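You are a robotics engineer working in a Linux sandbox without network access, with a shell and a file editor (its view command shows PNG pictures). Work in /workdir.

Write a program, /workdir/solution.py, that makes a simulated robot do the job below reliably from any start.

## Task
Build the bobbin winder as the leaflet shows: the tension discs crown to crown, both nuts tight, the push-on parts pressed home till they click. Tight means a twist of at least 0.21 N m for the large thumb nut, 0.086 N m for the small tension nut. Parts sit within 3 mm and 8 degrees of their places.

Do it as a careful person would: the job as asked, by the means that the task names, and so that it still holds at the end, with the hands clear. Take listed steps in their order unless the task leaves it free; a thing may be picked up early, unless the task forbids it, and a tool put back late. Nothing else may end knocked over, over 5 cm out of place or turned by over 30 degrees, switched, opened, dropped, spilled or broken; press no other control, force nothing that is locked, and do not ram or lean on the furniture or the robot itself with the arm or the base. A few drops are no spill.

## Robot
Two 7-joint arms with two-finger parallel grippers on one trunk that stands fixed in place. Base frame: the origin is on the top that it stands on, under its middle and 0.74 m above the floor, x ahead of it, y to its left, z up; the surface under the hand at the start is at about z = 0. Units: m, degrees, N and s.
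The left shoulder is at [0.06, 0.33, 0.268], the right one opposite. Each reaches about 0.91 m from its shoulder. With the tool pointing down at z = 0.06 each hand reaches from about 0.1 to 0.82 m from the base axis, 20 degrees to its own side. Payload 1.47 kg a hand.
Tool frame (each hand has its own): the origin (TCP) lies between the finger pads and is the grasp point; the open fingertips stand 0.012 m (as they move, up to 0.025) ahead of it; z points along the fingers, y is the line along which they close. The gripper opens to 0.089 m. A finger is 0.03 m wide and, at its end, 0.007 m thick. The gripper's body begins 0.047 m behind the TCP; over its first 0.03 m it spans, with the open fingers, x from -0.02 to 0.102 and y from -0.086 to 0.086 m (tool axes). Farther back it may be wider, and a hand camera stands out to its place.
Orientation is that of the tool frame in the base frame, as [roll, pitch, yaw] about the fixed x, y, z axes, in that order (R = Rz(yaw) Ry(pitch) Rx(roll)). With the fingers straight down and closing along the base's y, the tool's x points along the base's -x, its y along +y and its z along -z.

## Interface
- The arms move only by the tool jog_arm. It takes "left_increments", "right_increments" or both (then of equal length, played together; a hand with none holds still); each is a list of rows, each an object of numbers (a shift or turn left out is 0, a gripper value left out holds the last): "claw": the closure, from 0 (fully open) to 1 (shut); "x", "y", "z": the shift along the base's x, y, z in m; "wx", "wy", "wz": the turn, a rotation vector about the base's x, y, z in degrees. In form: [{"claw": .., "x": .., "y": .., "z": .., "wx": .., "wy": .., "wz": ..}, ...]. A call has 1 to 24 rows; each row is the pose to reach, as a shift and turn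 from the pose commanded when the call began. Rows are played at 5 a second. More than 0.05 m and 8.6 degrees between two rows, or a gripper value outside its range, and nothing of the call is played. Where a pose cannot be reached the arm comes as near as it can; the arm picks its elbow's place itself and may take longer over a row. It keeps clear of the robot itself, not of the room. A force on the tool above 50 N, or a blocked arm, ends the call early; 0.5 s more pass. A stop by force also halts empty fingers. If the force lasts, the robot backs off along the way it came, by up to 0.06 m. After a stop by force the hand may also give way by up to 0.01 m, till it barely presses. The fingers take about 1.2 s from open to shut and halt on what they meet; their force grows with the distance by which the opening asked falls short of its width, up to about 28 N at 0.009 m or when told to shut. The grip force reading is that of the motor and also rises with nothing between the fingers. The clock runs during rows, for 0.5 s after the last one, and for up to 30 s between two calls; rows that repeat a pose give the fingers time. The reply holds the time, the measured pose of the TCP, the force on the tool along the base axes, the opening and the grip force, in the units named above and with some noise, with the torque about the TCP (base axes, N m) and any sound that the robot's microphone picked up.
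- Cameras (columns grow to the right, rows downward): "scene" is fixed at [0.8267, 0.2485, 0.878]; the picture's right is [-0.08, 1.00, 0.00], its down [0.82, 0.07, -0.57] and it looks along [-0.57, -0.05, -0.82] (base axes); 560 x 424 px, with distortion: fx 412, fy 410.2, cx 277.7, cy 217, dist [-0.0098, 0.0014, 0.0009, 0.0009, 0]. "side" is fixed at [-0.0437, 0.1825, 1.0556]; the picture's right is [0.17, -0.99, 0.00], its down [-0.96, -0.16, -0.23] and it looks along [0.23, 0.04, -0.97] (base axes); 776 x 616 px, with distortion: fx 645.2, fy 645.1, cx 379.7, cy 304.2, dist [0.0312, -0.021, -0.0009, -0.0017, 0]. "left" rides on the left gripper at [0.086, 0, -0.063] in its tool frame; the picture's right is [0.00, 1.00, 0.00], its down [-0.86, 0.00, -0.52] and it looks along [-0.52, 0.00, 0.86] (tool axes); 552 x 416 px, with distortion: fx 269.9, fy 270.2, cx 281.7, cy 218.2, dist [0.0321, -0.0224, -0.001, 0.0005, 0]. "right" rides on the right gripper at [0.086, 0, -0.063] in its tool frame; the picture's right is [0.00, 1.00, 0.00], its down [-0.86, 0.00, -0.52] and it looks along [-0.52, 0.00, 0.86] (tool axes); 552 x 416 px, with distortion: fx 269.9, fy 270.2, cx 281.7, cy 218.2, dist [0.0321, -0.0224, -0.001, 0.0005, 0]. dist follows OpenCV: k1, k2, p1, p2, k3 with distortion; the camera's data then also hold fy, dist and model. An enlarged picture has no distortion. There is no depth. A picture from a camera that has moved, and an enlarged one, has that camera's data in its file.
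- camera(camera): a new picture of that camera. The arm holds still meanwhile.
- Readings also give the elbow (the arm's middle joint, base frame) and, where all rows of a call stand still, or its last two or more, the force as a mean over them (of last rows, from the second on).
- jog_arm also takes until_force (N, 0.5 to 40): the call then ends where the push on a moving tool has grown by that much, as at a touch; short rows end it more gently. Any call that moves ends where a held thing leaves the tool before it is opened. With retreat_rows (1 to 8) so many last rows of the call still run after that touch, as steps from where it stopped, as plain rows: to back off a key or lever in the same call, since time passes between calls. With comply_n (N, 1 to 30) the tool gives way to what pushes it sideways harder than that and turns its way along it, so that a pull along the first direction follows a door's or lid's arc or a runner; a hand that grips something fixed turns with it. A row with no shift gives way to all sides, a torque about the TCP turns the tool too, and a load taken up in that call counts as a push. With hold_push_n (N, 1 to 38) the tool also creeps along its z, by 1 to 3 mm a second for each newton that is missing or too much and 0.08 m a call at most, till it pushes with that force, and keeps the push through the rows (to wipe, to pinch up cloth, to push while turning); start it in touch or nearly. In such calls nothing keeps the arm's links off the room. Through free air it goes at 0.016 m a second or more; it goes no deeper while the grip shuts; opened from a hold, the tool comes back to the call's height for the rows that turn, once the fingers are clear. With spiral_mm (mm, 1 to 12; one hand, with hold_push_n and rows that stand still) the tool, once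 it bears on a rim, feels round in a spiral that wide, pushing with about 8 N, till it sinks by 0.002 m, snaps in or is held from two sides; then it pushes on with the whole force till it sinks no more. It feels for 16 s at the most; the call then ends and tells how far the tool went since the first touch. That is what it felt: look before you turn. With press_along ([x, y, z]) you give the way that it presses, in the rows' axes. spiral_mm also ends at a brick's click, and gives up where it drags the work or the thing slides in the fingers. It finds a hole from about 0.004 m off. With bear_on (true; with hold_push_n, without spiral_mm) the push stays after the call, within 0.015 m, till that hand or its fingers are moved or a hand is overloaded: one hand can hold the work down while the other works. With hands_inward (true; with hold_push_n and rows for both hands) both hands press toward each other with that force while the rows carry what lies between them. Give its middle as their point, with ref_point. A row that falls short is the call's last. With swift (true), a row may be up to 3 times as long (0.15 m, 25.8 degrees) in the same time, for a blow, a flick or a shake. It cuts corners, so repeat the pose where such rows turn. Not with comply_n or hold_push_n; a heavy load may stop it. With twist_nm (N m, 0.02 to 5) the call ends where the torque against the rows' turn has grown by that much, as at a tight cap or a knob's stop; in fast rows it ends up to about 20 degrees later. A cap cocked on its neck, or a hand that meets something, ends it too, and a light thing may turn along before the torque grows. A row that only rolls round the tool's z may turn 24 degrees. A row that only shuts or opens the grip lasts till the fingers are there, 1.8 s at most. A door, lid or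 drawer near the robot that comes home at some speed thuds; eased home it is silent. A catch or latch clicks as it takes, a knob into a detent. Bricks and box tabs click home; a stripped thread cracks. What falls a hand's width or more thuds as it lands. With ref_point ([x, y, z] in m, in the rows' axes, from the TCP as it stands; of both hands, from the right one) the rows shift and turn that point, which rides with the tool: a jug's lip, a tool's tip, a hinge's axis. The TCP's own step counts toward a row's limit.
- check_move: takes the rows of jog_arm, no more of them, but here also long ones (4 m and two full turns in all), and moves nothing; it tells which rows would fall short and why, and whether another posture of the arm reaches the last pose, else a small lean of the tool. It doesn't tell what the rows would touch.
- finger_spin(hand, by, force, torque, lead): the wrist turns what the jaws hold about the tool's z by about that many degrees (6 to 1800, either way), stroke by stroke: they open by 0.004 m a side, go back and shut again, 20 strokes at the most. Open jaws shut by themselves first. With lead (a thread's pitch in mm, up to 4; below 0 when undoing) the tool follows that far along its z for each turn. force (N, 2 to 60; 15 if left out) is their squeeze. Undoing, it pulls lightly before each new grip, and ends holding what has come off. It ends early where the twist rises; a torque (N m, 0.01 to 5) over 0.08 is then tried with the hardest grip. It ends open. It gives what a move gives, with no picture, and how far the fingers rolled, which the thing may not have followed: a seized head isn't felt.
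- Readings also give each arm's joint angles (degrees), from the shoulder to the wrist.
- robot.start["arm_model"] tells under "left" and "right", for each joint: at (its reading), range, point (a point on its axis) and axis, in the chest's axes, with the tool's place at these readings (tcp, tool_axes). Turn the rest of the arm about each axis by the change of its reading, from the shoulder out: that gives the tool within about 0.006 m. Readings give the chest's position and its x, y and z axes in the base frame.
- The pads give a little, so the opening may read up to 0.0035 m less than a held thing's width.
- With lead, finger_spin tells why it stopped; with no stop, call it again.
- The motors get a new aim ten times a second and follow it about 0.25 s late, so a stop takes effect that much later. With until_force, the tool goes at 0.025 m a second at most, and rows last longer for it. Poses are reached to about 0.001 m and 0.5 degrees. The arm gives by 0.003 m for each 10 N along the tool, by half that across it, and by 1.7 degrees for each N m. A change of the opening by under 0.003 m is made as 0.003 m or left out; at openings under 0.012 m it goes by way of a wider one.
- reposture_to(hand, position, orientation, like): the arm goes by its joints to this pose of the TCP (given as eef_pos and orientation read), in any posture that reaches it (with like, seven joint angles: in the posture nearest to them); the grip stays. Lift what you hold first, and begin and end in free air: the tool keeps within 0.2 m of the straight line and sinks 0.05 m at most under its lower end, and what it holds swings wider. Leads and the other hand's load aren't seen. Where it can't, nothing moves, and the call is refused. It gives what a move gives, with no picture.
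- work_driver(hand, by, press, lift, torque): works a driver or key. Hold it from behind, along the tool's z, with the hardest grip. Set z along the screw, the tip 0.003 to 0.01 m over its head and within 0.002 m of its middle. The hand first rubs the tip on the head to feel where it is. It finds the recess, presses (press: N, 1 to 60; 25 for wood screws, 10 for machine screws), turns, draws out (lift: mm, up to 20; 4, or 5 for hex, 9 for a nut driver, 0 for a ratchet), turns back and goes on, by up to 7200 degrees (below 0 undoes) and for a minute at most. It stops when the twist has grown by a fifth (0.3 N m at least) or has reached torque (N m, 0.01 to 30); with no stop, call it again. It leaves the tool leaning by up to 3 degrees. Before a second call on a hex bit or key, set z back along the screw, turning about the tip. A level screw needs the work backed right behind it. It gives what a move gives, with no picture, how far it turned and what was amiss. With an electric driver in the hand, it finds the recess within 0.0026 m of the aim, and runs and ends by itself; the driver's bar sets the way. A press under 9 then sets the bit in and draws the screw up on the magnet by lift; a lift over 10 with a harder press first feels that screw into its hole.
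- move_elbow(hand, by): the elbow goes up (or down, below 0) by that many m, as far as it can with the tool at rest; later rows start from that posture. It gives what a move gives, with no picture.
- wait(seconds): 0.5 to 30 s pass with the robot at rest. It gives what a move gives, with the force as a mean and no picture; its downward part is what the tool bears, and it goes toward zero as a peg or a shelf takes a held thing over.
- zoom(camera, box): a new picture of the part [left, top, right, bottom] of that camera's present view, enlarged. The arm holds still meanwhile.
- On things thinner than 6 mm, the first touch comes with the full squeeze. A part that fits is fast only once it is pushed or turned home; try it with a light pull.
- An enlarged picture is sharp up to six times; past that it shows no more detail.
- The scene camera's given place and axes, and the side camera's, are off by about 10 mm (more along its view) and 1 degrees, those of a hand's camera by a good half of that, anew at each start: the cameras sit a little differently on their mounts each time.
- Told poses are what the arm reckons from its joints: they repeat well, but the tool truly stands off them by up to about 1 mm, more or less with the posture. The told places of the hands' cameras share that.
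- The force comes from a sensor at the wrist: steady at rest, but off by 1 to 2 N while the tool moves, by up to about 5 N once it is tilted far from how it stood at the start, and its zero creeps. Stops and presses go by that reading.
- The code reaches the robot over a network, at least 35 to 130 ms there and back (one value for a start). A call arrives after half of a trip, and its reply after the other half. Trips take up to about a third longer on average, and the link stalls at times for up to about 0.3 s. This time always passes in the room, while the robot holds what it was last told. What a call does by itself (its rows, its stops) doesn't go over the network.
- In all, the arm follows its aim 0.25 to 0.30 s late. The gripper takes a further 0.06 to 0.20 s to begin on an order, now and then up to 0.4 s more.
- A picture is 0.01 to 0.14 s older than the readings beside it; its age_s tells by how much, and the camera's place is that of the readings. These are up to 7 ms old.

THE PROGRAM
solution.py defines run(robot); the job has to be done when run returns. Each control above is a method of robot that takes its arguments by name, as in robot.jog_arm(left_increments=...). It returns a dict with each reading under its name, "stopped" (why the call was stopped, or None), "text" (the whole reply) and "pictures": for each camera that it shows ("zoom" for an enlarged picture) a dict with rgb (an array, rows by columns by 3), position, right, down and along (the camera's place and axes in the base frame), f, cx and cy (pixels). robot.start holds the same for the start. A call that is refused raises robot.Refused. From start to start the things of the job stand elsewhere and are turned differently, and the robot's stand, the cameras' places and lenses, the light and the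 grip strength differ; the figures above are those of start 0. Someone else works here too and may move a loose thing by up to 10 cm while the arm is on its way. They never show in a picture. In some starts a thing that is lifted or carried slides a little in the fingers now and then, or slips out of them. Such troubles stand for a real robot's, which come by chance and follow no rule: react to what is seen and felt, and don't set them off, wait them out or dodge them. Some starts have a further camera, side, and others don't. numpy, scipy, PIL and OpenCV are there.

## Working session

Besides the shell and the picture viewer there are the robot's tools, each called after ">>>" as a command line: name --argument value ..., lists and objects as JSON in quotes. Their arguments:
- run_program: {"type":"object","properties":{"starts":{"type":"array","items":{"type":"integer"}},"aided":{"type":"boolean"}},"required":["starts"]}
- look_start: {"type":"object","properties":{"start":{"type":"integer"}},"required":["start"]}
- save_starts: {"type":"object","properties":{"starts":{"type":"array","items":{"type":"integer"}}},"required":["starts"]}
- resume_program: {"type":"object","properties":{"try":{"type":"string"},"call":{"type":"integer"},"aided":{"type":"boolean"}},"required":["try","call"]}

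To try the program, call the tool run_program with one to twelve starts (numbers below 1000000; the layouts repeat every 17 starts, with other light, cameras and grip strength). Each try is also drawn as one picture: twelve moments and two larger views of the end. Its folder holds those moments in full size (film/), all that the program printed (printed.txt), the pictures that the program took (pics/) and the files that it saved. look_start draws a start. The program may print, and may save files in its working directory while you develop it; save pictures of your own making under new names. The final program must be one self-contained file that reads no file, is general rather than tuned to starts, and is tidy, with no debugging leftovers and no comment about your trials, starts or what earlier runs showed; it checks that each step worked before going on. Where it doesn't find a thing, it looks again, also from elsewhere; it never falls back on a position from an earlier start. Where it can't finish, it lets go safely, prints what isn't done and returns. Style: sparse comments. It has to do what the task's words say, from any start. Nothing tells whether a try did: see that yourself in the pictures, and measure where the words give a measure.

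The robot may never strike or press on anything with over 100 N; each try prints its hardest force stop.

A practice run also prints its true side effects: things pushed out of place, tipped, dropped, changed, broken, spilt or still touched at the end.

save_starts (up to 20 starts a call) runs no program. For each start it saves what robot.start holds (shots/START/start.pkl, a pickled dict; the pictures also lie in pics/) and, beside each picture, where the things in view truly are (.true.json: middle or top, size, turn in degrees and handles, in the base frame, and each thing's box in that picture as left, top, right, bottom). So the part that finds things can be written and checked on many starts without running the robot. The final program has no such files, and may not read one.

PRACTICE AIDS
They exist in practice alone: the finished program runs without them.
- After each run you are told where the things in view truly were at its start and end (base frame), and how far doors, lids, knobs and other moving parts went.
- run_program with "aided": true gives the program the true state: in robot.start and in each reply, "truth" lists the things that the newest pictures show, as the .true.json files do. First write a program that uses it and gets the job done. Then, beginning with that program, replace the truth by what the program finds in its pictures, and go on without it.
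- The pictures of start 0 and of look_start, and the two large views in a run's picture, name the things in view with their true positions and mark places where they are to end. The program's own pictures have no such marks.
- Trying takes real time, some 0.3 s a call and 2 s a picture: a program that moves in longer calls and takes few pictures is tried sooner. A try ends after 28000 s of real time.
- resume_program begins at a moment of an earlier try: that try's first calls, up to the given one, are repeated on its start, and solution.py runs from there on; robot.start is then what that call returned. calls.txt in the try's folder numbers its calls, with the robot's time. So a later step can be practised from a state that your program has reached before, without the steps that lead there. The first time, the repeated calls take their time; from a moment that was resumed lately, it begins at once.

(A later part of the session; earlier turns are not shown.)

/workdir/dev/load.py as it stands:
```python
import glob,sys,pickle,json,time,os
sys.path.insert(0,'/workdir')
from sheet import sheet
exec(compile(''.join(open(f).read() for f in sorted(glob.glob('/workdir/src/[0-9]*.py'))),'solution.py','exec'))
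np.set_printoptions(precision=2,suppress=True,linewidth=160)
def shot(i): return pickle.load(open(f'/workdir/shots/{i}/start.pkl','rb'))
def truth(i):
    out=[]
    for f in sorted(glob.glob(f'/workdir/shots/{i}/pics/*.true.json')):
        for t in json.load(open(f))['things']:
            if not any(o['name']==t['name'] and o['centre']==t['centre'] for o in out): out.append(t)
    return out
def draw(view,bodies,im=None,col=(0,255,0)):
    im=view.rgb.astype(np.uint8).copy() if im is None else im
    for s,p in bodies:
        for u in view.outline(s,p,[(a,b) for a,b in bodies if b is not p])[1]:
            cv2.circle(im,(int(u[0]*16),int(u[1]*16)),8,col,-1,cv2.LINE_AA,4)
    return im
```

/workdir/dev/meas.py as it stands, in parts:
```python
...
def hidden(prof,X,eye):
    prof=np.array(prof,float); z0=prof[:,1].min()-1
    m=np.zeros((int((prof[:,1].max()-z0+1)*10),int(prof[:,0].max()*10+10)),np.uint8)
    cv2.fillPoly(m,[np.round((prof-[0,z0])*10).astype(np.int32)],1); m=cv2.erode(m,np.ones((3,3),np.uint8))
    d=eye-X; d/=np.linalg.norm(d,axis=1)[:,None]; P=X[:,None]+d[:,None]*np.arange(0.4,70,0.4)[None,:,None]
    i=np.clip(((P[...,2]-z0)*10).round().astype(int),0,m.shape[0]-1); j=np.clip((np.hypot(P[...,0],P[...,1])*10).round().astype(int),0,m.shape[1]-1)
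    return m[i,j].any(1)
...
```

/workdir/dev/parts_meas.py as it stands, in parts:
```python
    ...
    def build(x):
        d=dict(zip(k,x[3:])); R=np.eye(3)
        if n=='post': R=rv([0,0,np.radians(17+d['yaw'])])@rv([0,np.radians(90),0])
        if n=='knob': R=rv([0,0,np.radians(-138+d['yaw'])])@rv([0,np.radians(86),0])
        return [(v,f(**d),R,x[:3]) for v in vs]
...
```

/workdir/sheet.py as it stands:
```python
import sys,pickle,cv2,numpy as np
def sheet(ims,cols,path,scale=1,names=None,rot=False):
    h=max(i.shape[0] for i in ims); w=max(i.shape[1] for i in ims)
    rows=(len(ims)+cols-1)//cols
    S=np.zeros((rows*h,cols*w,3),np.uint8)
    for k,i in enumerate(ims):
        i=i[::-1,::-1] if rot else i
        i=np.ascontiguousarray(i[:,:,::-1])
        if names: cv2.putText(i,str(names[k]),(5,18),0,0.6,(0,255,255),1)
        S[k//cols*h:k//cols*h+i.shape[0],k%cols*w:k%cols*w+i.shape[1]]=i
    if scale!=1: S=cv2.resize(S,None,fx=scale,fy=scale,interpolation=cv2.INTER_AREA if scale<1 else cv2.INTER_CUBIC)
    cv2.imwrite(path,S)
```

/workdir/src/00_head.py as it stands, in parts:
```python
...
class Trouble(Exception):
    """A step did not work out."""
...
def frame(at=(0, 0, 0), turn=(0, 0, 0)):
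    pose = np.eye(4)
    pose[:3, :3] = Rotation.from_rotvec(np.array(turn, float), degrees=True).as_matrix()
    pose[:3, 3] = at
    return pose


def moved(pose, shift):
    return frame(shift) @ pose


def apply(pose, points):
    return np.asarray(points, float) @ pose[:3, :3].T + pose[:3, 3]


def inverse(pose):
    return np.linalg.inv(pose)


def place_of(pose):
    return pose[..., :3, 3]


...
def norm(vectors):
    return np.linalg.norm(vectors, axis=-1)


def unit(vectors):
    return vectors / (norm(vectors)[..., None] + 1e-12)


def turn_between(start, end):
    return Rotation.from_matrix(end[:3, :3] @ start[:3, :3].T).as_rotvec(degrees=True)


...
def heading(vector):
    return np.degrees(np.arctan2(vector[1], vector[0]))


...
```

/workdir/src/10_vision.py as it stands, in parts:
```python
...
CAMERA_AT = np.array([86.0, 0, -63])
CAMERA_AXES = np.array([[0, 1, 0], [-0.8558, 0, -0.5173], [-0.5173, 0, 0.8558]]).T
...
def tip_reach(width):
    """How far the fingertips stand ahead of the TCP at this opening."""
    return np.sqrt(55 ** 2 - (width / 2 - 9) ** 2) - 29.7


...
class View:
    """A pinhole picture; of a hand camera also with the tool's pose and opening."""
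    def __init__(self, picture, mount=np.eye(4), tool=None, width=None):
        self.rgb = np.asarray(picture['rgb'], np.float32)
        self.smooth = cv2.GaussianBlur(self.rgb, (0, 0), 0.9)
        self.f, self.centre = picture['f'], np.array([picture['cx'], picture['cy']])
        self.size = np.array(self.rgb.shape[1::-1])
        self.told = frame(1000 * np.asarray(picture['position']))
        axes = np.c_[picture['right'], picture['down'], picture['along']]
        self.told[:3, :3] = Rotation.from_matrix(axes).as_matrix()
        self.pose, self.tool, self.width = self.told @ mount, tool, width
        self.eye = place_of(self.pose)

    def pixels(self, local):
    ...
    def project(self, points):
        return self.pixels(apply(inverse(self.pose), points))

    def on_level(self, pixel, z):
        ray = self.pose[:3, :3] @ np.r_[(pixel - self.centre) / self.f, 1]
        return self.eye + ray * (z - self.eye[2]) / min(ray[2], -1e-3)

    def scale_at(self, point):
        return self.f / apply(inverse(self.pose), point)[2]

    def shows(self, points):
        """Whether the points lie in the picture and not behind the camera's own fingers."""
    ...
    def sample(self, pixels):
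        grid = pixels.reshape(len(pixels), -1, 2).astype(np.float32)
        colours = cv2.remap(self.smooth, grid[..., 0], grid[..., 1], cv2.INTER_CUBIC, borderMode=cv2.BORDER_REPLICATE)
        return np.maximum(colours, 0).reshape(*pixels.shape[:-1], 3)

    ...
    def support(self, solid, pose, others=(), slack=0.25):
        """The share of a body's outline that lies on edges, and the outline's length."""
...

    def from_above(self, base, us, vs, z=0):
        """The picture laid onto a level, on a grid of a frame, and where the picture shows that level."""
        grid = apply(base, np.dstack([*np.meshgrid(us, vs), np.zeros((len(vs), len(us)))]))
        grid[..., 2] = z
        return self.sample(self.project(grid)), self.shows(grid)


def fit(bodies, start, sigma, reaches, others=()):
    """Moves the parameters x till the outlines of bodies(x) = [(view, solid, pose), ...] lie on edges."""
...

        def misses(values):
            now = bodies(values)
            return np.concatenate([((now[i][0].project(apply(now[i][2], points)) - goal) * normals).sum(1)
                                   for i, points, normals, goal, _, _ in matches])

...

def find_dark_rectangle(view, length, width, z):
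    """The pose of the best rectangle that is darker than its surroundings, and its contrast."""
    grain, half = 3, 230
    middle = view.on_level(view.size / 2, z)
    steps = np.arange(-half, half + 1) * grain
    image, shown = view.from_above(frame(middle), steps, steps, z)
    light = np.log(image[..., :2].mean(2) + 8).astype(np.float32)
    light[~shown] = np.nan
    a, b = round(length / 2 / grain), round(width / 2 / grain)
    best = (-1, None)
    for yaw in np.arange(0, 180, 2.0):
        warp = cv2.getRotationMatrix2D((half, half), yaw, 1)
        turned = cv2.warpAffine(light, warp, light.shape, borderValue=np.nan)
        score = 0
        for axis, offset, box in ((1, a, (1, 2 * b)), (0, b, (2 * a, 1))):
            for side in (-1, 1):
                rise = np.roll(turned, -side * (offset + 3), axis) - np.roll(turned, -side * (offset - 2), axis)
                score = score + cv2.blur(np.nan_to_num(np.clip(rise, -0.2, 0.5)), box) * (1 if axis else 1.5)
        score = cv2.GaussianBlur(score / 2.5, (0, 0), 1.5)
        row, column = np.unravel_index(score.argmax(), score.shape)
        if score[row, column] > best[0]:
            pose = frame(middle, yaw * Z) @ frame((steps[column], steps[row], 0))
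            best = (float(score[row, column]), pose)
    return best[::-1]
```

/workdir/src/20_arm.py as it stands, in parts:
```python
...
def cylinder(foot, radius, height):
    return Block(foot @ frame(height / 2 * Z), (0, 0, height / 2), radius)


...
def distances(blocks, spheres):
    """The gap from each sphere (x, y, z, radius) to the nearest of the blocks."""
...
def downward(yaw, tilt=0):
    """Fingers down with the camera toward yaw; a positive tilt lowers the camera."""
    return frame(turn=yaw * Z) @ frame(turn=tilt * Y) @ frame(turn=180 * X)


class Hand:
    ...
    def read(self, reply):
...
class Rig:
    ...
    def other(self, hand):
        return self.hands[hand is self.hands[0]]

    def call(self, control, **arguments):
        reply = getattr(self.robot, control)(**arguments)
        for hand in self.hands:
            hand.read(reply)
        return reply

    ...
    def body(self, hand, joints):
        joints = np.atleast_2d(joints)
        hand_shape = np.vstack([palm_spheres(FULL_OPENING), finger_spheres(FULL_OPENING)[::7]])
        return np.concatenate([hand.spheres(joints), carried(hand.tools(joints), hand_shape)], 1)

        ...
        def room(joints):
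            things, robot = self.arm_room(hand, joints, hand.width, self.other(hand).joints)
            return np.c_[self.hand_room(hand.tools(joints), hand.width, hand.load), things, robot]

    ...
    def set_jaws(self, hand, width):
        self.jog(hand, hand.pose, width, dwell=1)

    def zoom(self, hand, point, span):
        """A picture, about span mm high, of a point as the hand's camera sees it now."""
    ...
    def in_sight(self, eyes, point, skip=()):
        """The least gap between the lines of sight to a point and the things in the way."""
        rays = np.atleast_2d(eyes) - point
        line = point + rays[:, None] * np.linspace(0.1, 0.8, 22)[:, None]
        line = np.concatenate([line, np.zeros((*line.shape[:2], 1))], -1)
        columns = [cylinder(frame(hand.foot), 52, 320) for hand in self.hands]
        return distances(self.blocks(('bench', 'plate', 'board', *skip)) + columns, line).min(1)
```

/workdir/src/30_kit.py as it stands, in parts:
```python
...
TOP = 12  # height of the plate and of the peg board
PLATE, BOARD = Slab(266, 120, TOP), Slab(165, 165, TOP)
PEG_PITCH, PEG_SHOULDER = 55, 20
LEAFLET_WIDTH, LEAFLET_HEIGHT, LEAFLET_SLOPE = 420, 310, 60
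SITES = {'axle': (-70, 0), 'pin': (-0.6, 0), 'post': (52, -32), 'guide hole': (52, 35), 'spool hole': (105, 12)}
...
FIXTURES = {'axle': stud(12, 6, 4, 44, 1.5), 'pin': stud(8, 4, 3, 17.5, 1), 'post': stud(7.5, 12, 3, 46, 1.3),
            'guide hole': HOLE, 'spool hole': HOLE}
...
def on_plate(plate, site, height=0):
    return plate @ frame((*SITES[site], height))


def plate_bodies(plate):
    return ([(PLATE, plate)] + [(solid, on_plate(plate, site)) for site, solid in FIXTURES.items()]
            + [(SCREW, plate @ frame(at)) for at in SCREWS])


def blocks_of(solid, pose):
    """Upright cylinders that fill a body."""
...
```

View /workdir/v/a.png

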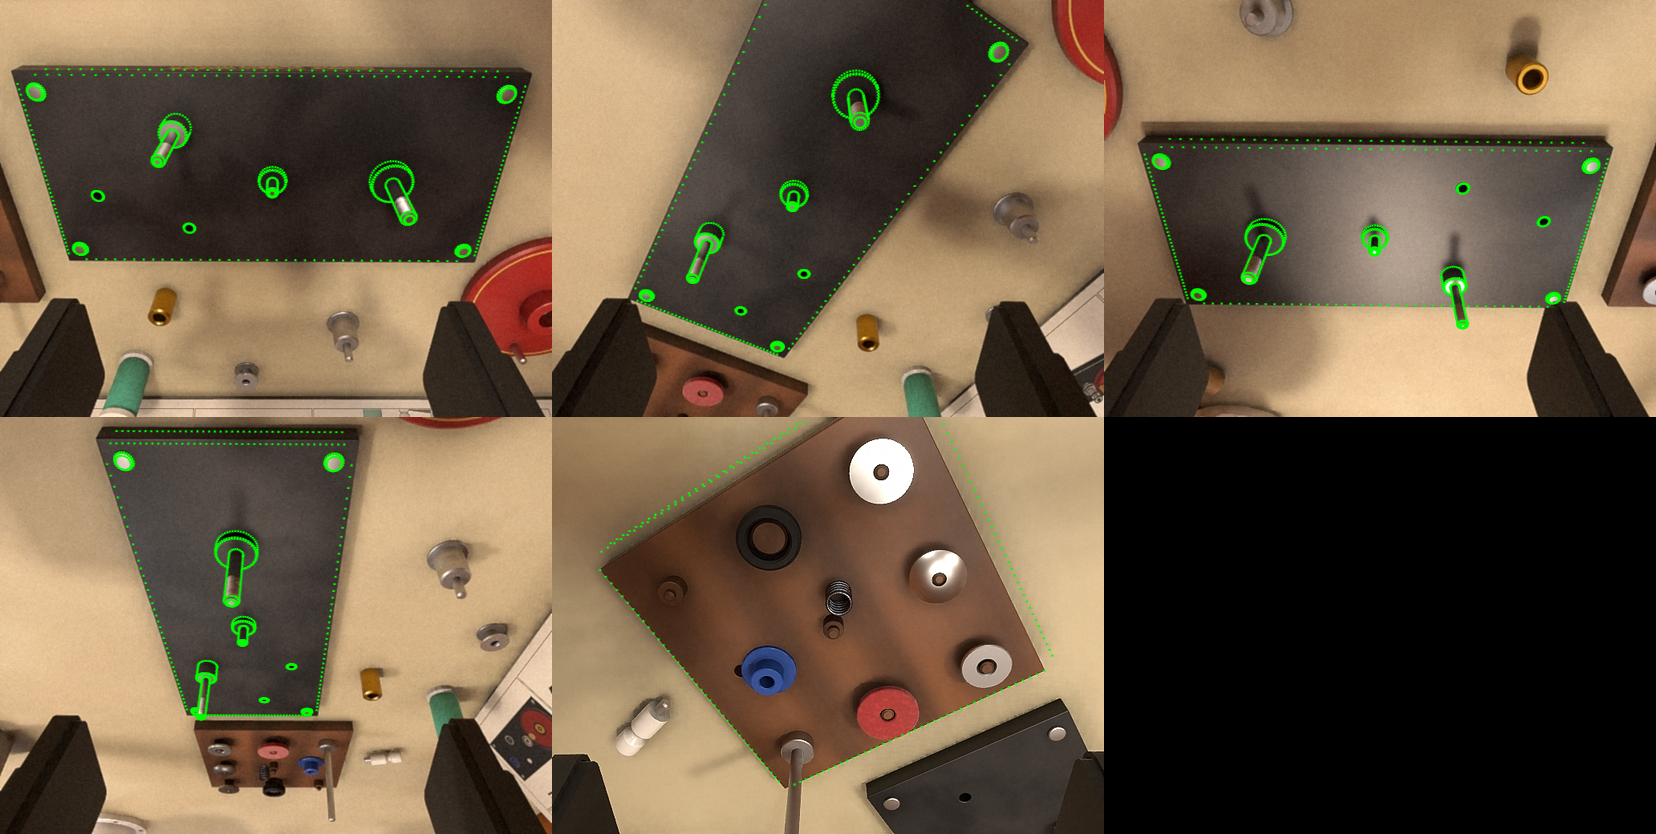

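```bash
cd /workdir && sed -i 's/Slab(266, 120, TOP), Slab(165, 165, TOP)/Slab(268.6, 122.6, TOP), Slab(157, 157, TOP)/' src/30_kit.py && python3 - <<'E'
s=open('/workdir/src/10_vision.py').read()
a=s.index('def find_dark_rectangle')
s=s[:a]+'''def find_dark_slab(view, slab, z, hidden=None):
    """The contrast and pose of the best rectangle of this size that is darker than what lies round it."""
    middle, half = view.on_level(view.size / 2, z), 200
    grain = np.clip(1.5 / view.scale_at(middle), 1.5, 3.5)
    steps = np.arange(-half, half + 1) * grain
    image, shown = view.from_above(frame(middle), steps, steps, z, hidden)
    light = np.where(shown, np.log(image[..., :2].mean(2) + 8), np.nan).astype(np.float32)
    a, b = np.round(slab.half[:2] / grain).astype(int)
    best = (-1, None)
    for yaw in np.arange(0, 180, 2.0):
        warp = cv2.getRotationMatrix2D((half, half), yaw, 1)
        turned = cv2.warpAffine(light, warp, light.shape, borderValue=np.nan)
        score = 0
        for axis, offset, length in ((1, a, (1, 2 * b)), (0, b, (2 * a, 1))):
            for side in (-1, 1):
                rise = np.roll(turned, -side * (offset + 4), axis) - np.roll(turned, -side * (offset - 2), axis)
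                score = score + cv2.blur(np.nan_to_num(np.clip(rise, -0.2, 0.5)), length) * max(length)
        score = cv2.GaussianBlur(score / (2 * (a + b)), (0, 0), 1.5)
        row, column = np.unravel_index(score.argmax(), score.shape)
        if score[row, column] > best[0]:
            best = (float(score[row, column]), frame(middle, yaw * Z) @ frame((steps[column], steps[row], 0)))
    return best


def round_spots(view, size):
    """Pixels where edges of all directions gather within about size pixels; the strongest first."""
    light = np.log(view.smooth + 25)
    dx, dy = (cv2.Sobel(light, -1, *order, scale=1 / 8) for order in ((1, 0), (0, 1)))
    strength = np.sqrt((dx * dx + dy * dy).sum(2))
    floor = 2.5 * np.median(strength)
    gain = np.clip((strength - floor) / (floor + 0.02), 0, 1) / (strength ** 2 + 1e-9)
    xx, xy, yy = (cv2.GaussianBlur((a * b).sum(2) * gain, (0, 0), size) for a, b in ((dx, dx), (dx, dy), (dy, dy)))
    least = (xx + yy) / 2 - np.hypot((xx - yy) / 2, xy)
    window = np.ones((int(2.5 * size) | 1,) * 2, np.uint8)
    rows, columns = np.nonzero((least == cv2.dilate(least, window)) & (least > 0.015))
    return np.c_[columns, rows][np.argsort(-least[rows, columns])]
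'''
s=s.replace('''    def from_above(self, base, us, vs, z=0):''','''    def from_above(self, base, us, vs, z=0, hidden=None):''')
s=s.replace('''        return self.sample(self.project(grid)), self.shows(grid)''','''        return self.sample(self.project(grid)), self.shows(grid) & (True if hidden is None else ~hidden(grid))''')
s=s.replace('''        self.pose, self.tool, self.width = self.told @ mount, tool, width
        self.eye = place_of(self.pose)
''','''        self.tool, self.width = tool, width
        self.set_mount(mount)

    def set_mount(self, mount):
        self.pose = self.told @ mount
        self.eye, self.back = place_of(self.pose), inverse(self.pose)
''').replace('apply(inverse(self.pose), ','apply(self.back, ')
s=s.replace('''        def misses(values):
            now = bodies(values)''','''        def misses(values):
            now = bodies(values)''')
open('/workdir/src/10_vision.py','w').write(s)
E
cat > src/40_find.py <<'E'


# ---------------------------------------------------------------- finding things

YAWS = np.arange(0, 360, 15)
SWEEP = [(40, 130), (240, 20), (-230, 90), (-220, -130), (30, -150), (330, -150), (330, 170), (-400, 0)]


def shifted(pose, x):
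    """A pose moved by x[:3] and turned about its own origin by x[3:], both in base axes."""
    turned = frame(turn=x[3:6]) @ pose
    turned[:3, 3] = place_of(pose) + x[:3]
    return turned


class Bench(Rig):
    """Finds the plate, the leaflet, the peg board and the loose parts."""

    def __init__(self, robot):
        super().__init__(robot)
        self.plate = self.room = self.board = self.leaflet = None
        self.loose = {}

    def ready_hands(self):
        return [hand for hand in self.hands if hand.plate is not None]

    def look(self, hands, point, distance, span, yaws=YAWS, yaw_costs=0, skip=()):
        """Brings a hand's camera to see a point from this distance; returns the hand and its picture."""
        poses, costs = [], []
        for tilt in (0, -18, 18):
            for yaw, cost in zip(yaws, np.broadcast_to(yaw_costs, len(yaws))):
                pose = downward(yaw, tilt)
                poses.append(moved(pose, point - apply(pose, CAMERA_AT + distance * unit(np.array([-0.47, 0, 1])))))
                costs.append(cost + abs(tilt) / 18)
        sight = self.in_sight([apply(pose, CAMERA_AT) for pose in poses], point, ('unseen', *skip))
        costs = costs + 6 * np.exp(-np.maximum(sight, 0) / (0.12 * span))
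        options = [option._replace(cost=option.cost + (hand is not hands[0]))
                   for hand in hands for option in self.options(hand, poses, FULL_OPENING, costs=costs)]
        option = self.reach(sorted(options, key=lambda option: option.cost))
        if option is None:
            return None, None
        if option.hand.width < FULL_OPENING - 5:
            self.set_jaws(option.hand, FULL_OPENING)
        return option.hand, self.zoom(option.hand, point, span)

    def set_plate(self, plate):
        self.plate = plate
        self.room = plate if place_of(plate) @ plate[:3, 1] > 0 else plate @ frame(turn=180 * Z)
        self.room = moved(self.room, -place_of(self.room) * Z)
        self.things['plate'] = [box(plate, -PLATE.half - TOP * Z, PLATE.half)]
        for site in ('axle', 'pin', 'post'):
            self.things[site] = blocks_of(FIXTURES[site], on_plate(plate, site))

    def set_leaflet(self, foot, half_width):
        """The leaflet leans back from its foot line, and the bench may end right behind it."""
        self.leaflet = (foot, half_width)
        slope = foot @ frame(turn=LEAFLET_SLOPE * X)
        depth = LEAFLET_HEIGHT * np.cos(np.radians(LEAFLET_SLOPE))
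        self.things['leaflet'] = [box(slope, (-half_width, -4, -60), (half_width, LEAFLET_HEIGHT, 6)),
                                  box(foot, (-half_width, 0.6 * depth, 0), (half_width, 1.3 * depth, 160))]
        own = np.vstack([self.start_shape, [(*hand.foot, 150) for hand in self.hands]])
        local = apply(inverse(self.room), own[:, :3])
        back = max(apply(inverse(self.room), place_of(foot))[1] + depth, (local[:, 1] + own[:, 3]).max())
        left, right = min(-580, local[:, 0].min() - 150), max(580, local[:, 0].max() + 300)
        self.things['walls'] = [box(self.room, low, high) for low, high in (
            ((-2000, back, 0), (2000, 2000, 2000)), ((-2000, -2000, 0), (left, 2000, 2000)),
            ((right, -2000, 0), (2000, 2000, 2000)))]

    def find_plate(self):
        self.start_shape = np.vstack([self.body(hand, hand.joints)[0] for hand in self.hands])
        for hand in self.hands:
            self.jog(hand, moved(hand.pose, max(0, 400 - hand.pose[2, 3]) * Z), FULL_OPENING)
        self.things['unseen'] = [box(frame(), (-900, -900, 0), (900, 900, 95))]
        for _ in range(2):
            pictures = [self.call('camera', camera=name)['pictures'][name] for name in self.robot.start['pictures']]
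            guesses = [find_dark_slab(View(picture), PLATE, TOP) for picture in pictures]
            for _, guess in sorted(guesses, key=lambda guess: -guess[0] + 9 * (norm(place_of(guess[1])) > 750))[:3]:
                self.set_plate(guess)
                self.set_leaflet(self.room @ frame((40, 130, 0)), 320)
                nearer = sorted(self.hands, key=lambda hand: norm(hand.foot - place_of(guess)))
                hand, view = self.look(nearer[:1], place_of(guess), 380, 330)
                if view is not None and self.confirm_plate(view):
                    return hand
        raise Trouble('the base plate was not found')

    def confirm_plate(self, view):
        rough = find_dark_slab(view, PLATE, TOP)[1]
        x = fit(lambda x: [(view, PLATE, shifted(rough, x))], np.zeros(6), [9, 9, 9, 1, 1, 3], [8, 6, 4, 3])
        ways = [shifted(rough, x) @ frame(turn=turn * Z) for turn in (0, 180)]
        scores = [np.mean([view.support(solid, on_plate(way, site), slack=1.2)[0] for site, solid in FIXTURES.items()])
                  for way in ways]
        if max(scores) < 0.25 or min(scores) > 0.8 * max(scores):
            return False
        way = ways[np.argmax(scores)]
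        self.set_plate(frame((*place_of(way)[:2], TOP), heading(way[:3, 0]) * Z))
        self.set_leaflet(self.room @ frame((40, 140, 0)), 320)
        return True

    def calibrate(self, hand):
        """Learns how the camera truly sits on the hand, and where the plate stands by this arm's reckoning."""
        views, x, plate = [], np.zeros(10), self.plate
        middle = apply(plate, (10, 0, 10))

        def bodies(x, first=0):
            listed = plate_bodies(shifted(plate, np.r_[x[6:9], 0, 0, x[9]]))[first:]
            for view in views:
                view.set_mount(frame(x[:3], x[3:6]))
            return [(view, solid, pose) for view in views for solid, pose in listed]

        sigma, seen = np.array([7, 7, 9, 0.8, 0.8, 0.8, 12, 12, 0.05, 3]), []
        for height, span in ((240, 240), (200, 200), (170, 170), (125, 110), (125, 100), (125, 100)):
            crowding = sum(3 * np.cos(np.radians(YAWS - yaw) / 2) ** 8 for yaw in seen)
            poses = [moved(downward(yaw), (*middle[:2], TOP + height)) for yaw in YAWS]
            option = self.reach(self.options(hand, poses, FULL_OPENING, costs=crowding))
            if option is not None:
                seen.append(YAWS[option.index])
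                views.append(self.zoom(hand, middle, span))
                if len(views) <= 3:
                    x = fit(bodies, x, sigma, [14, 9, 6, 4, 2.5])
        if len(views) < 3:
            return
        x = fit(lambda x: bodies(x, 1), x, sigma, [2.5, 1.5, 1, 0.7])
        plate, x[6:] = shifted(plate, np.r_[x[6:9], 0, 0, x[9]]), 0
        x[8] = self.feel_plate(hand, plate) - plate[2, 3]
        x[:3] += x[8] * CAMERA_AXES.T @ -Z
        x = fit(lambda x: bodies(x, 1), x, sigma, [1, 0.7, 0.5, 0.5])
        if np.median([view.support(solid, pose, slack=0.4)[0] for view, solid, pose in bodies(x, 1)
                      if view.shows(place_of(pose))]) > 0.3:
            hand.mount, hand.plate = frame(x[:3], x[3:6]), shifted(plate, np.r_[x[6:9], 0, 0, x[9]])

    def feel_plate(self, hand, plate):
        """The height of the plate's top, by a light touch of the shut fingertips."""
        self.set_jaws(hand, 10)
        reach = tip_reach(hand.width)
        poses = [moved(downward(yaw), apply(plate, (u, v, reach + 5))) for yaw in YAWS
                 for u, v in ((5, 38), (-25, -38), (-25, 38))]
        option = self.reach(self.options(hand, poses, hand.width, rise=85, near=('plate',), held=('unseen',)))
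        level = plate[2, 3]
        if option is not None:
            self.jog(hand, option.pose)
            if self.jog(hand, moved(option.pose, -9 * Z), step=1, until_force=3)['stopped']:
                level = np.clip(hand.pose[2, 3] - reach, level - 2, level + 2)
            self.jog(hand, option.hover, FULL_OPENING)
        return level

    def find_leaflet(self, hand):
        """Finds the line where the bench's colour gives way to the whiter paper."""
        toward = heading(-self.room[:3, 1])
        _, view = self.look([hand], apply(self.room, (40, 170, 0)), 450, 600, toward + np.array([0, -15, 15]))
        if view is None:
            return
        us, vs, count = np.arange(-400, 480, 2), np.arange(90, 360, 2), LEAFLET_WIDTH // 2
        found = []
        for yaw in np.arange(-14, 14.1, 1):
            base = self.room @ frame(turn=yaw * Z)
            image, shown = view.from_above(base, us, vs)
            white = np.where(shown, np.log((image[..., 2] + 8) / (image[..., 1] + 8)), np.nan)
            rise = np.nan_to_num(np.clip(white[6:] - white[:-6], -0.12, 0.12)).astype(np.float32)
            found.append((cv2.GaussianBlur(cv2.blur(rise, (count, 1)), (1, 7), 1.5), base))
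        score, base = max(found, key=lambda entry: entry[0].max())
        row = score.max(1).argmax()
        likely = us[score[row] > 0.96 * score.max()]
        if score.max() > 0.03:
            self.set_leaflet(base @ frame(((likely[0] + likely[-1]) / 2, vs[row + 3], 0)),
                             (LEAFLET_WIDTH + likely[-1] - likely[0]) / 2 + 5)

    def find_board(self, view):
        back = inverse(self.plate)
        contrast, rough = find_dark_slab(view, BOARD, TOP, lambda at: (abs(apply(back, at)) < PLATE.half + 8)[..., :2].all(-1))
        if contrast < 0.35:
            return
        x = fit(lambda x: [(view, BOARD, shifted(rough, x))], np.zeros(6), [6, 6, 0.3, 0.1, 0.1, 3], [6, 4, 2.5, 1.5])
        self.board = shifted(rough, x)
        self.things['board'] = [box(self.board, -BOARD.half - TOP * Z, BOARD.half)]
        self.things['pegs'] = [cylinder(self.board @ frame((u * PEG_PITCH, v * PEG_PITCH, 0)), 6.5, 11)
                               for u in (-1, 0, 1) for v in (-1, 0, 1)]

    def level_under(self, point):
        for slab, pose in ((PLATE, self.plate), (BOARD, self.board)):
            if pose is not None and (abs(apply(inverse(pose), point)) < slab.half)[:2].all():
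                return TOP
        return 0

    def spots(self, view):
        """Places on the bench at which the picture shows something."""
        found, scale = [], view.scale_at(view.on_level(view.size / 2, 0))
        for pixel in round_spots(view, 7 * scale):
            spot = view.on_level(pixel, 8)
            spot = view.on_level(pixel, self.level_under(spot) + 8)
            ball = np.r_[spot, 0][None]
            solid = [block for name in ('leaflet', 'walls', 'mast', 'feet') for block in self.things[name]]
            if (view.shows(spot + 8 * np.array([X, -X, Y, -Y])).all() and norm(spot - view.eye) < 620
                    and distances(solid, ball)[0] > 4
                    and self.in_sight(view.eye, spot, ('unseen', *self.loose, *SITES, 'pegs'))[0] > 0):
                found.append(spot)
        return found
E
cat > dev/trace.py <<'E'


# ======== development trace (not part of the final program)
import pickle, time, os
np.set_printoptions(precision=2, suppress=True, linewidth=200)
TR = dict(n=0, views=[], t=0, truth={})
def _short(v):
    if isinstance(v, list) and v and isinstance(v[0], dict):
        return f"{len(v)}r:" + ' '.join(f"{k}={x * (1000 if k in 'xyz' else 1):.2f}" for k, x in v[-1].items() if abs(x) > 1e-5 or k == 'claw')
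    if isinstance(v, list): return str(np.round(v, 3).tolist())
    return str(v)
def _call(self, control, **a):
    try:
        r = _call0(self, control, **a)
    except self.robot.Refused as e:
        print('  REFUSED', control, {k: _short(v) for k, v in a.items()}, e); raise
    TR['t'] = r.get('t', TR['t']); TR['last'] = r
    if 'truth' in r: TR['truth'] = r['truth']
    side = a.get('hand') or a.get('camera') or ('left' if 'left_increments' in a else 'right')
    h = self.hands[side == 'right']
    if control in ('zoom', 'camera'):
        TR['pic'] = r['pictures'].get('zoom') or r['pictures'][side]
    else:
        extra = ''
        if control == 'reposture_to': extra = 'dq %s' % np.abs(np.degrees(h.joints) - a['like']).max().round(); a = dict(hand=side, like=[round(x) for x in a['like']])
        lines = [l for l in r['text'].split('\n') if not l.startswith(('left_', 'right_', 'chest', 't:', 'truth'))]
        print(f"  [{TR['t']:.1f}] {control}", ' '.join(f'{k}:{_short(v)}' for k, v in a.items()), '->', place_of(h.pose).round(1), f'w{h.width:.1f}', 'F', h.force.round(1), extra, r['stopped'] or '', '|', ' / '.join(lines)[:400])
    return r
_call0 = Rig.call; Rig.call = _call
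def _zoom(self, hand, point, span):
    v = _zoom0(self, hand, point, span); v.id = len(TR['views'])
    TR['views'].append(dict(pic=TR['pic'], mount=hand.mount.copy(), tool=hand.pose.copy(), width=hand.width, side=hand.side, point=np.array(point), span=span, truth=TR['truth'], t=TR['t'], tag=TR.get('tag')))
    print(f'  view {v.id} {hand.side} at', np.round(point), span)
    return v
_zoom0 = Rig.zoom; Rig.zoom = _zoom
def dump(job):
    st = {k: v for k, v in vars(job).items() if k in ('plate', 'room', 'board', 'leaflet', 'loose', 'built', 'start_shape')}
    st['things'] = {k: [tuple(b) for b in v] for k, v in job.things.items()}
    st['hands'] = {h.side: (h.mount, h.plate) for h in job.hands}
    pickle.dump(dict(views=TR['views'], state=st, start=job.robot.start, extra=TR.get('extra')), open('out.pkl', 'wb'))
E
cat > dev/x_survey.py <<'E'


def run(robot):
    job = Bench(robot)
    try:
        hand = job.find_plate(); print('plate', place_of(job.plate), heading(job.plate[:3, 0]))
        TR['tag'] = 'calib'
        for h in (hand, job.other(hand)):
            job.calibrate(h); print('mount', h.side, place_of(h.mount), turn_between(np.eye(4), h.mount), None if h.plate is None else (place_of(h.plate), heading(h.plate[:3, 0])))
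        job.set_plate(hand.plate)
        TR['tag'] = 'leaf'
        job.find_leaflet(hand); print('leaflet', apply(inverse(job.room), place_of(job.leaflet[0])), job.leaflet[1], heading((inverse(job.room) @ job.leaflet[0])[:3, 0]))
        done = []
        for u, v in SWEEP:
            TR['tag'] = 'scan'
            h, view = job.look([hand, job.other(hand)], apply(job.room, (u, v, 0)), 340, 300)
            if view is None: print('no view', u, v); continue
            if job.board is None and u == 240: job.find_board(view); print('board', job.board)
            TR['tag'] = 'spot'
            for s in job.spots(view):
                if all(norm(s - d) > 14 for d in done) and not (abs(apply(inverse(job.plate), s)) < PLATE.half + 5)[:2].all():
                    done.append(s); job.zoom(h, s, 80)
    finally:
        dump(job)
E
cat > build.sh <<'E'
#!/bin/bash
# build.sh [extra dev files...]
cd /workdir; cat src/[0-9]*.py "$@" > solution.py; python3 -m py_compile solution.py && wc -l solution.py; rm -rf __pycache__
E
chmod +x build.sh; ./build.sh dev/trace.py dev/x_survey.py
```

```text
1022 solution.py
```

>>> run_program --starts '[3]' --aided true

```text
start 3: the program ran to its end; ended at 110 s after 124 calls; force stops 0; side effects: none; picture: runs/007_start3/film.png
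truly, at the start (base frame, m): axle bush middle [0.417, 0.122, 0.012], turned 162.0 degrees; drive wheel middle [0.417, 0.393, 0.013], turned -12.0 degrees; flat washer middle [0.28, 0.01, 0.021], turned -90.0 degrees; bobbin spindle middle [0.445, 0.254, 0.018], turned 60.0 degrees; steel bobbin middle [0.501, 0.179, 0.006], turned -55.0 degrees; tension disc middle [0.28, -0.045, 0.022], turned -90.0 degrees; tension disc middle [0.28, -0.1, 0.022], turned -90.0 degrees; tension spring middle [0.324, -0.058, 0.019], turned -79.0 degrees; felt pad middle [0.335, 0.01, 0.022], turned -90.0 degrees; mint thread spool middle [0.489, 0.089, 0.028], turned 119.0 degrees; large thumb nut middle [0.281, 0.552, 0.008], turned -81.0 degrees; crank knob middle [0.174, 0.341, 0.01], turned -138.0 degrees; rubber tyre middle [0.335, -0.1, 0.024], turned -90.0 degrees; small tension nut middle [0.322, 0.416, 0.006], turned -7.0 degrees; guide post middle [0.459, -0.041, 0.007], turned 17.0 degrees; spool pin middle [0.39, 0.01, 0.047], turned -90.0 degrees
truly, at the end (base frame, m): axle bush middle [0.417, 0.122, 0.012], turned 162.0 degrees; drive wheel middle [0.417, 0.393, 0.013], turned -12.0 degrees; flat washer middle [0.28, 0.01, 0.021], turned -90.0 degrees; bobbin spindle middle [0.445, 0.254, 0.018], turned 60.0 degrees; steel bobbin middle [0.501, 0.179, 0.006], turned -55.0 degrees; tension disc middle [0.28, -0.045, 0.022], turned -90.0 degrees; tension disc middle [0.28, -0.1, 0.022], turned -90.0 degrees; tension spring middle [0.324, -0.058, 0.019], turned -79.0 degrees; felt pad middle [0.335, 0.01, 0.022], turned -90.0 degrees; mint thread spool middle [0.489, 0.089, 0.028], turned 119.0 degrees; large thumb nut middle [0.281, 0.552, 0.008], turned -81.0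 degrees; crank knob middle [0.174, 0.341, 0.01], turned -138.0 degrees; rubber tyre middle [0.335, -0.1, 0.024], turned -90.0 degrees; small tension nut middle [0.322, 0.416, 0.006], turned -7.0 degrees; guide post middle [0.459, -0.041, 0.007], turned 17.0 degrees; spool pin middle [0.39, 0.01, 0.047], turned -90.0 degrees
 45 left at [464. 386.   8.] 80
  view 46 left at [406. 440.   8.] 80
  view 47 left at [366. 375.   8.] 80
  view 48 left at [363. 393.   8.] 80
  view 49 left at [382. 353.   8.] 80
  view 50 left at [399. 343.   8.] 80
  [85.7] reposture_to hand:left like:[-23, -60, 0, 158, 0, 83, -38] -> [242.5 404.6 244.9] w88.6 F [-0.1 -0.1  0. ] dq 1.0  | 
  view 51 left at [185. 421.   0.] 300
  view 52 left at [184. 343.   8.] 80
  view 53 left at [ 37. 265.   8.] 80
  [89.5] reposture_to hand:left like:[68, -51, 0, 154, 0, 77, -37] -> [148.6 114.1 244.7] w88.6 F [-0.5 -0.4 -0.2] dq 1.0  | 
  view 54 left at [164. 171.   0.] 300
  view 55 left at [165. 329.   8.] 80
  [91.8] reposture_to hand:right like:[47, -26, -38, 86, -17, 114, 19] -> [ 377.9 -416.3  510.3] w88.9 F [ 0.2  0.  -0.3] dq 3.0  | 
  [94.2] reposture_to hand:right like:[125, -37, -22, 98, -6, 109, 15] -> [ 65.3 -62.2 519.4] w88.9 F [ 0.   0.3 -0.2] dq 4.0  | 
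  [95.4] reposture_to hand:right like:[135, -34, 0, 99, 0, 115, 0] -> [-103.4 -168.1  509.7] w88.9 F [ 0.1 -0.5 -0.2] dq 4.0  | 
  [96.6] reposture_to hand:right like:[135, -43, 0, 121, 0, 103, 0] -> [-102.4 -167.3  419.7] w88.9 F [ 0.1 -0.1  0. ] dq 5.0  | 
  [98.4] reposture_to hand:left like:[84, 1, 0, 113, 0, 66, -81] -> [ 106.  -144.7  244.5] w88.6 F [-0.4  0.2 -0.3] dq 4.0  | 
  view 56 left at [ 163. -129.    0.] 300
  view 57 left at [ 340. -112.   20.] 80
  view 58 left at [250.  60.  20.] 80
  view 59 left at [126.   9.   8.] 80
  view 60 left at [ 22. -50.   8.] 80
  [101.7] reposture_to hand:left like:[52, 42, 0, 55, 0, 84, -53] -> [ 467.4 -188.2  244.6] w88.6 F [-0.2 -0.3  0.1] dq 1.0  | 
  view 61 left at [ 483. -131.    0.] 300
  view 62 left at [353.  13.  20.] 80
  view 63 left at [374.  46.   8.] 80
  view 64 left at [ 412. -122.    8.] 80
  view 65 left at [468. -41.   8.] 80
  view 66 left at [414. -73.   8.] 80
  view 67 left at [618.  13.   8.] 80
  [103.8] reposture_to hand:left like:[52, 49, -1, 33, 0, 98, -53] -> [ 466.8 -189.1  299.6] w88.6 F [-0.6 -0.1 -0.1] dq 0.0  | 
  [106.3] reposture_to hand:left like:[41, 2, 2, 82, 7, 90, -61] -> [400.9 -33.8 438.1] w88.6 F [-0.6 -0.3 -0.1] dq 1.0  | 
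  [108.6] reposture_to hand:left like:[-38, -23, 0, 128, 0, 75, -98] -> [345.4 549.  299.2] w88.6 F [-0.2  0.   0.1] dq 2.0  | 
  [110.3] reposture_to hand:left like:[-38, -22, 0, 136, 0, 66, -98] -> [345.7 548.7 244.8] w88.6 F [-0.5 -0.5  0. ] dq 0.0  | 
  view 68 left at [316. 600.   0.] 300
  view 69 left at [ 94. 642.   8.] 80
```

```bash
cd /workdir && head -75 runs/007_start3/printed.txt | cut -c1-260; cat > dev/rv.py <<'E'
from load import *
import glob
class Dummy:
    class Refused(Exception): pass
def loadrun(r):
    d=sorted(glob.glob(f'/workdir/runs/{int(r):03d}_*'))[0]
    o=pickle.load(open(d+'/out.pkl','rb')); o['dir']=d
    return o
def mkview(o,i,final=True):
    e=o['views'][i]
    return View(e['pic'],o['state']['hands'][e['side']][0] if final else e['mount'],e['tool'],e['width'])
def mkjob(o,cls=None):
    r=Dummy(); r.start=o['start']; j=(cls or Bench)(r)
    for k,v in o['state'].items():
        if k=='things': j.things={n:[Block(*b) for b in bl] for n,bl in v.items()}
        elif k=='hands':
            for h in j.hands: h.mount,h.plate=v[h.side]
        else: setattr(j,k,v)
    return j
E
cat > dev/show_scan.py <<'E'
from rv import *
o=loadrun(sys.argv[1]); j=mkjob(o); ims=[]; names=[]
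for i,e in enumerate(o['views']):
    if e['tag'] in ('scan','leaf'):
        v=mkview(o,i); im=v.rgb.astype(np.uint8).copy()
        for p in round_spots(v,7*v.scale_at(v.on_level(v.size/2,0))): cv2.circle(im,tuple(int(k) for k in p),5,(0,0,255),1)
        for s in j.spots(v): cv2.circle(im,tuple(int(k) for k in v.project(s)),12,(0,255,0),1)
        f,hw=j.leaflet; a,b=v.project(apply(f,[(-hw,0,0),(hw,0,0)])); cv2.line(im,tuple(int(k) for k in a),tuple(int(k) for k in b),(255,0,0),1)
        if j.board is not None: draw(v,[(BOARD,j.board)],im)
        ims.append(im); names.append(i)
sheet(ims,3,'/workdir/v/a.png',names=names)
E
cd dev; python3 show_scan.py 7
```

```text
  [1.0] jog_arm left_increments:2r:z=60.90 claw=0.00 -> [383.6 258.7 399.7] w88.9 F [ 0.  -0.2 -0.2]   | left joints allow a turn about the tool's z of: [90.0, -350.0]
  [2.2] jog_arm right_increments:3r:z=103.30 claw=0.00 -> [382.1 -83.  399.6] w88.9 F [0.2 0.  0.1]   | right joints allow a turn about the tool's z of: [320.0, -30.0]
  [5.8] reposture_to hand:left like:[41, -53, 0, 147, 0, 86, -139] -> [226.1 185.2 292.7] w88.9 F [-0.2 -0.2 -0.1] dq 1.0  | 
  view 0 left at [302. 185.  12.] 330
plate [315.96 196.62  12.  ] -90.42227294578275
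  [7.4] reposture_to hand:left like:[29, -36, 0, 145, 0, 71, -136] -> [315.8 186.4 251.8] w88.9 F [-0.2 -0.1  0.3] dq 1.0  | 
  view 1 left at [316. 187.  22.] 240
  [10.5] reposture_to hand:left like:[29, -35, 0, 151, 0, 64, -31] -> [315.7 187.  212. ] w88.9 F [-0.2 -0.1 -0.2] dq 1.0  | 
  view 2 left at [316. 187.  22.] 200
  [13.7] reposture_to hand:left like:[29, -33, 0, 155, 0, 58, 74] -> [315.6 187.  182. ] w88.9 F [-0.3 -0.1  0.7] dq 1.0  | 
  view 3 left at [316. 187.  22.] 170
  [16.4] reposture_to hand:left like:[29, -28, 0, 159, 0, 49, 149] -> [316.6 186.3 136.8] w88.9 F [-0.4  0.1 -0.2] dq 1.0  | 
  view 4 left at [316. 187.  22.] 110
  [19.6] reposture_to hand:left like:[29, -28, 0, 159, 0, 49, 29] -> [315.9 186.4 136.7] w88.9 F [-0.3 -0.3 -0.3] dq 0.0  | 
  view 5 left at [316. 187.  22.] 100
  [22.7] reposture_to hand:left like:[29, -28, 0, 159, 0, 49, -76] -> [315.9 186.5 136.5] w88.9 F [ 0.  -0.2  0.1] dq 2.0  | 
  view 6 left at [316. 187.  22.] 100
  [25.2] jog_arm left_increments:2r:claw=0.89 -> [315.9 186.6 136.8] w9.5 F [-0.2 -0.3  0. ]   | left joints allow a turn about the tool's z of: [150.0, -300.0]
  [26.2] reposture_to hand:left like:[25, -20, 0, 155, 0, 45, -80] -> [352.9 195.  126.5] w9.5 F [-0.5  0.  -0.2] dq 0.0  | 
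  [27.5] jog_arm left_increments:3r:x=-0.59 y=-0.29 z=-84.36 wx=0.14 wy=-0.24 wz=-0.20 -> [351.2 194.2  43. ] w9.5 F [-0.2 -0.2  0.3]   | left joints allow a turn about the tool's z of: [100.0, -260.0]
  [29.4] jog_arm left_increments:10r:x=1.11 y=0.51 z=-9.86 wx=-0.11 wy=0.34 wz=0.30 until_force:3 -> [352.5 194.5  37.1] w9.5 F [ 0.  -0.1  0.7]  stopped in row 7 (left hand): the force on the tool changed by as much as was asked; the commanded pose now lies o
  [30.6] jog_arm left_increments:3r:x=-0.19 y=0.21 z=90.04 wx=0.01 wy=0.41 wz=0.30 claw=0.00 -> [351.9 195.6 127.7] w81.5 F [0.4 0.  0.3]   | left joints allow a turn about the tool's z of: [140.0, -300.0]
mount left [ 3.32  1.86 -8.3 ] [ 0.14 -0.06 -0.13] (array([314.34, 199.9 ,  11.96]), np.float64(-90.27505343568004))
  [34.5] reposture_to hand:left like:[25, -30, 0, 125, 0, 85, -80] -> [351.6 196.  348. ] w88.6 F [-0.4 -0.5  0.2] dq 0.0  | 
  [36.2] reposture_to hand:left like:[76, -44, -27, 132, 17, 129, -65] -> [ 82.7 235.  381.6] w88.6 F [-0.6 -0.5  0.4] dq 2.0  | 
  [38.4] reposture_to hand:left like:[87, -38, 38, 108, 23, 102, -26] -> [-225.8  164.8  420. ] w88.6 F [-0.1 -0.1 -0.1] dq 0.0  | 
  [39.2] reposture_to hand:left like:[87, -38, 38, 108, 23, 102, -26] -> [-225.9  164.9  420. ] w88.6 F [-0.3 -0.4 -0.1] dq 0.0  | 
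  [40.6] reposture_to hand:right like:[64, 20, 0, 87, 0, 73, -116] -> [316.  187.2 251.9] w88.9 F [0.1 0.3 0.2] dq 3.0  | 
  view 7 right at [316. 187.  22.] 240
  [43.7] reposture_to hand:right like:[64, 21, 0, 92, 0, 67, -11] -> [315.7 186.4 212.1] w88.9 F [ 0.   0.1 -0.1] dq 0.0  | 
  view 8 right at [316. 187.  22.] 200
  [46.8] reposture_to hand:right like:[64, 23, 0, 95, 0, 63, 94] -> [315.9 187.2 181.3] w88.9 F [0.  0.1 0.1] dq 0.0  | 
  view 9 right at [316. 187.  22.] 170
  [49.2] reposture_to hand:right like:[64, 25, 0, 98, 0, 56, 154] -> [315.6 186.4 137.4] w88.9 F [0.1 0.1 0. ] dq 0.0  | 
  view 10 right at [316. 187.  22.] 110
  [52.2] reposture_to hand:right like:[64, 25, 0, 98, 0, 56, 49] -> [315.2 186.5 137.1] w88.9 F [ 0.   0.1 -0.1] dq 3.0  | 
  view 11 right at [316. 187.  22.] 100
  [55.1] reposture_to hand:right like:[64, 25, 0, 98, 0, 56, -56] -> [316.  186.9 137.4] w88.9 F [0.1 0.  0.1] dq 3.0  | 
  view 12 right at [316. 187.  22.] 100
  [57.4] jog_arm right_increments:2r:claw=0.89 -> [315.9 186.7 137. ] w10.5 F [0.  0.1 0. ]   | right joints allow a turn about the tool's z of: [260.0, -130.0]
  [58.4] reposture_to hand:right like:[69, 29, 0, 94, 0, 57, -51] -> [276.6 223.6 127.3] w10.5 F [0.1 0.1 0. ] dq 2.0  | 
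  [59.6] jog_arm right_increments:3r:x=-0.69 y=-0.18 z=-85.13 wx=-0.01 wy=0.22 wz=-0.00 -> [275.1 223.7  42.5] w10.5 F [-0.1 -0.2  0. ]   | right joints allow a turn about the tool's z of: [250.0, -150.0]
  [62.0] jog_arm right_increments:10r:x=0.81 y=-0.28 z=-9.33 wx=-0.07 wy=-0.27 wz=-0.00 until_force:3 -> [275.8 222.5  37. ] w10.5 F [ 0.  -0.2  0.6]  stopped in row 9 (right hand): the force on the tool changed by as much as was asked; the commanded pose now 
  [63.2] jog_arm right_increments:3r:x=0.11 y=0.92 z=90.17 wx=0.05 wy=-0.09 claw=0.00 -> [275.6 223.6 126.1] w77.3 F [-0.3  0.1 -0.9]   | right joints allow a turn about the tool's z of: [250.0, -150.0]
mount right [-0.2  -0.05  0.05] [ 0.43 -0.37  0.45] (array([314.08, 198.6 ,  11.83]), np.float64(-89.9951188504052))
  [66.0] reposture_to hand:right like:[48, -38, -38, 108, -23, 102, 26] -> [ 378.  -416.2  419.5] w88.9 F [ 0.1  0.4 -0.2] dq 4.0  | 
  [68.9] reposture_to hand:left like:[57, -73, 28, 116, -5, 87, -63] -> [  7.2 131.5 578.4] w88.6 F [-1.1 -0.2  0.5] dq 64.0  | 
  [71.9] reposture_to hand:left like:[32, -19, 0, 113, 0, 86, -134] -> [382.5 132.8 369.3] w88.6 F [0.  0.1 0. ] dq 0.0  | 
  [72.8] reposture_to hand:left like:[32, -19, 0, 117, 0, 82, -134] -> [382.2 132.9 343.7] w88.6 F [-0.4  0.1 -0.5] dq 0.0  | 
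  view 13 left at [484. 159.   0.] 600
leaflet [-37. 216.   0.] 236.0 -2.3337877319175665e-17
  [74.4] reposture_to hand:left like:[30, -19, 0, 133, 0, 66, -135] -> [387.1 144.2 244.9] w88.6 F [-0.3 -0.4  0.4] dq 2.0  | 
  view 14 left at [444. 159.   0.] 300
  view 15 left at [423. 122.   8.] 80
  view 16 left at [390.   7.   8.] 80
  view 17 left at [448. 258.   8.] 80
  view 18 left at [520.  91.   8.] 80
  view 19 left at [411.  31.   8.] 80
  view 20 left at [495. 176.   8.] 80
  view 21 left at [522.  72.   8.] 80
  view 22 left at [482.  90.   8.] 80
  [77.3] reposture_to hand:left like:[60, -9, 0, 123, 0, 65, -120] -> [275.5 -38.8 244.7] w88.6 F [-0.4 -0.4 -0.3] dq 2.0  | 
  view 23 left at [333. -40.   0.] 300
board [[  0.01  -1.    -0.   332.7 ]
 [  1.     0.01   0.   -44.16]
 [ -0.    -0.     1.    12.18]
 [  0.     0.     0.     1.  ]]
  view 24 left at [276. -42.  20.] 80
  view 25 left at [337. -96.  20.] 80
  view 26 left at [374. -47.  20.] 80
  view 27 left at [374. -32.  20.] 80
  view 28 left at [323. -58.  20.] 80
  view 29 left at [282.   8.  20.] 80
  view 30 left at [522. 110.   8.] 80
  view 31 left at [335.   7.  20.] 80
```

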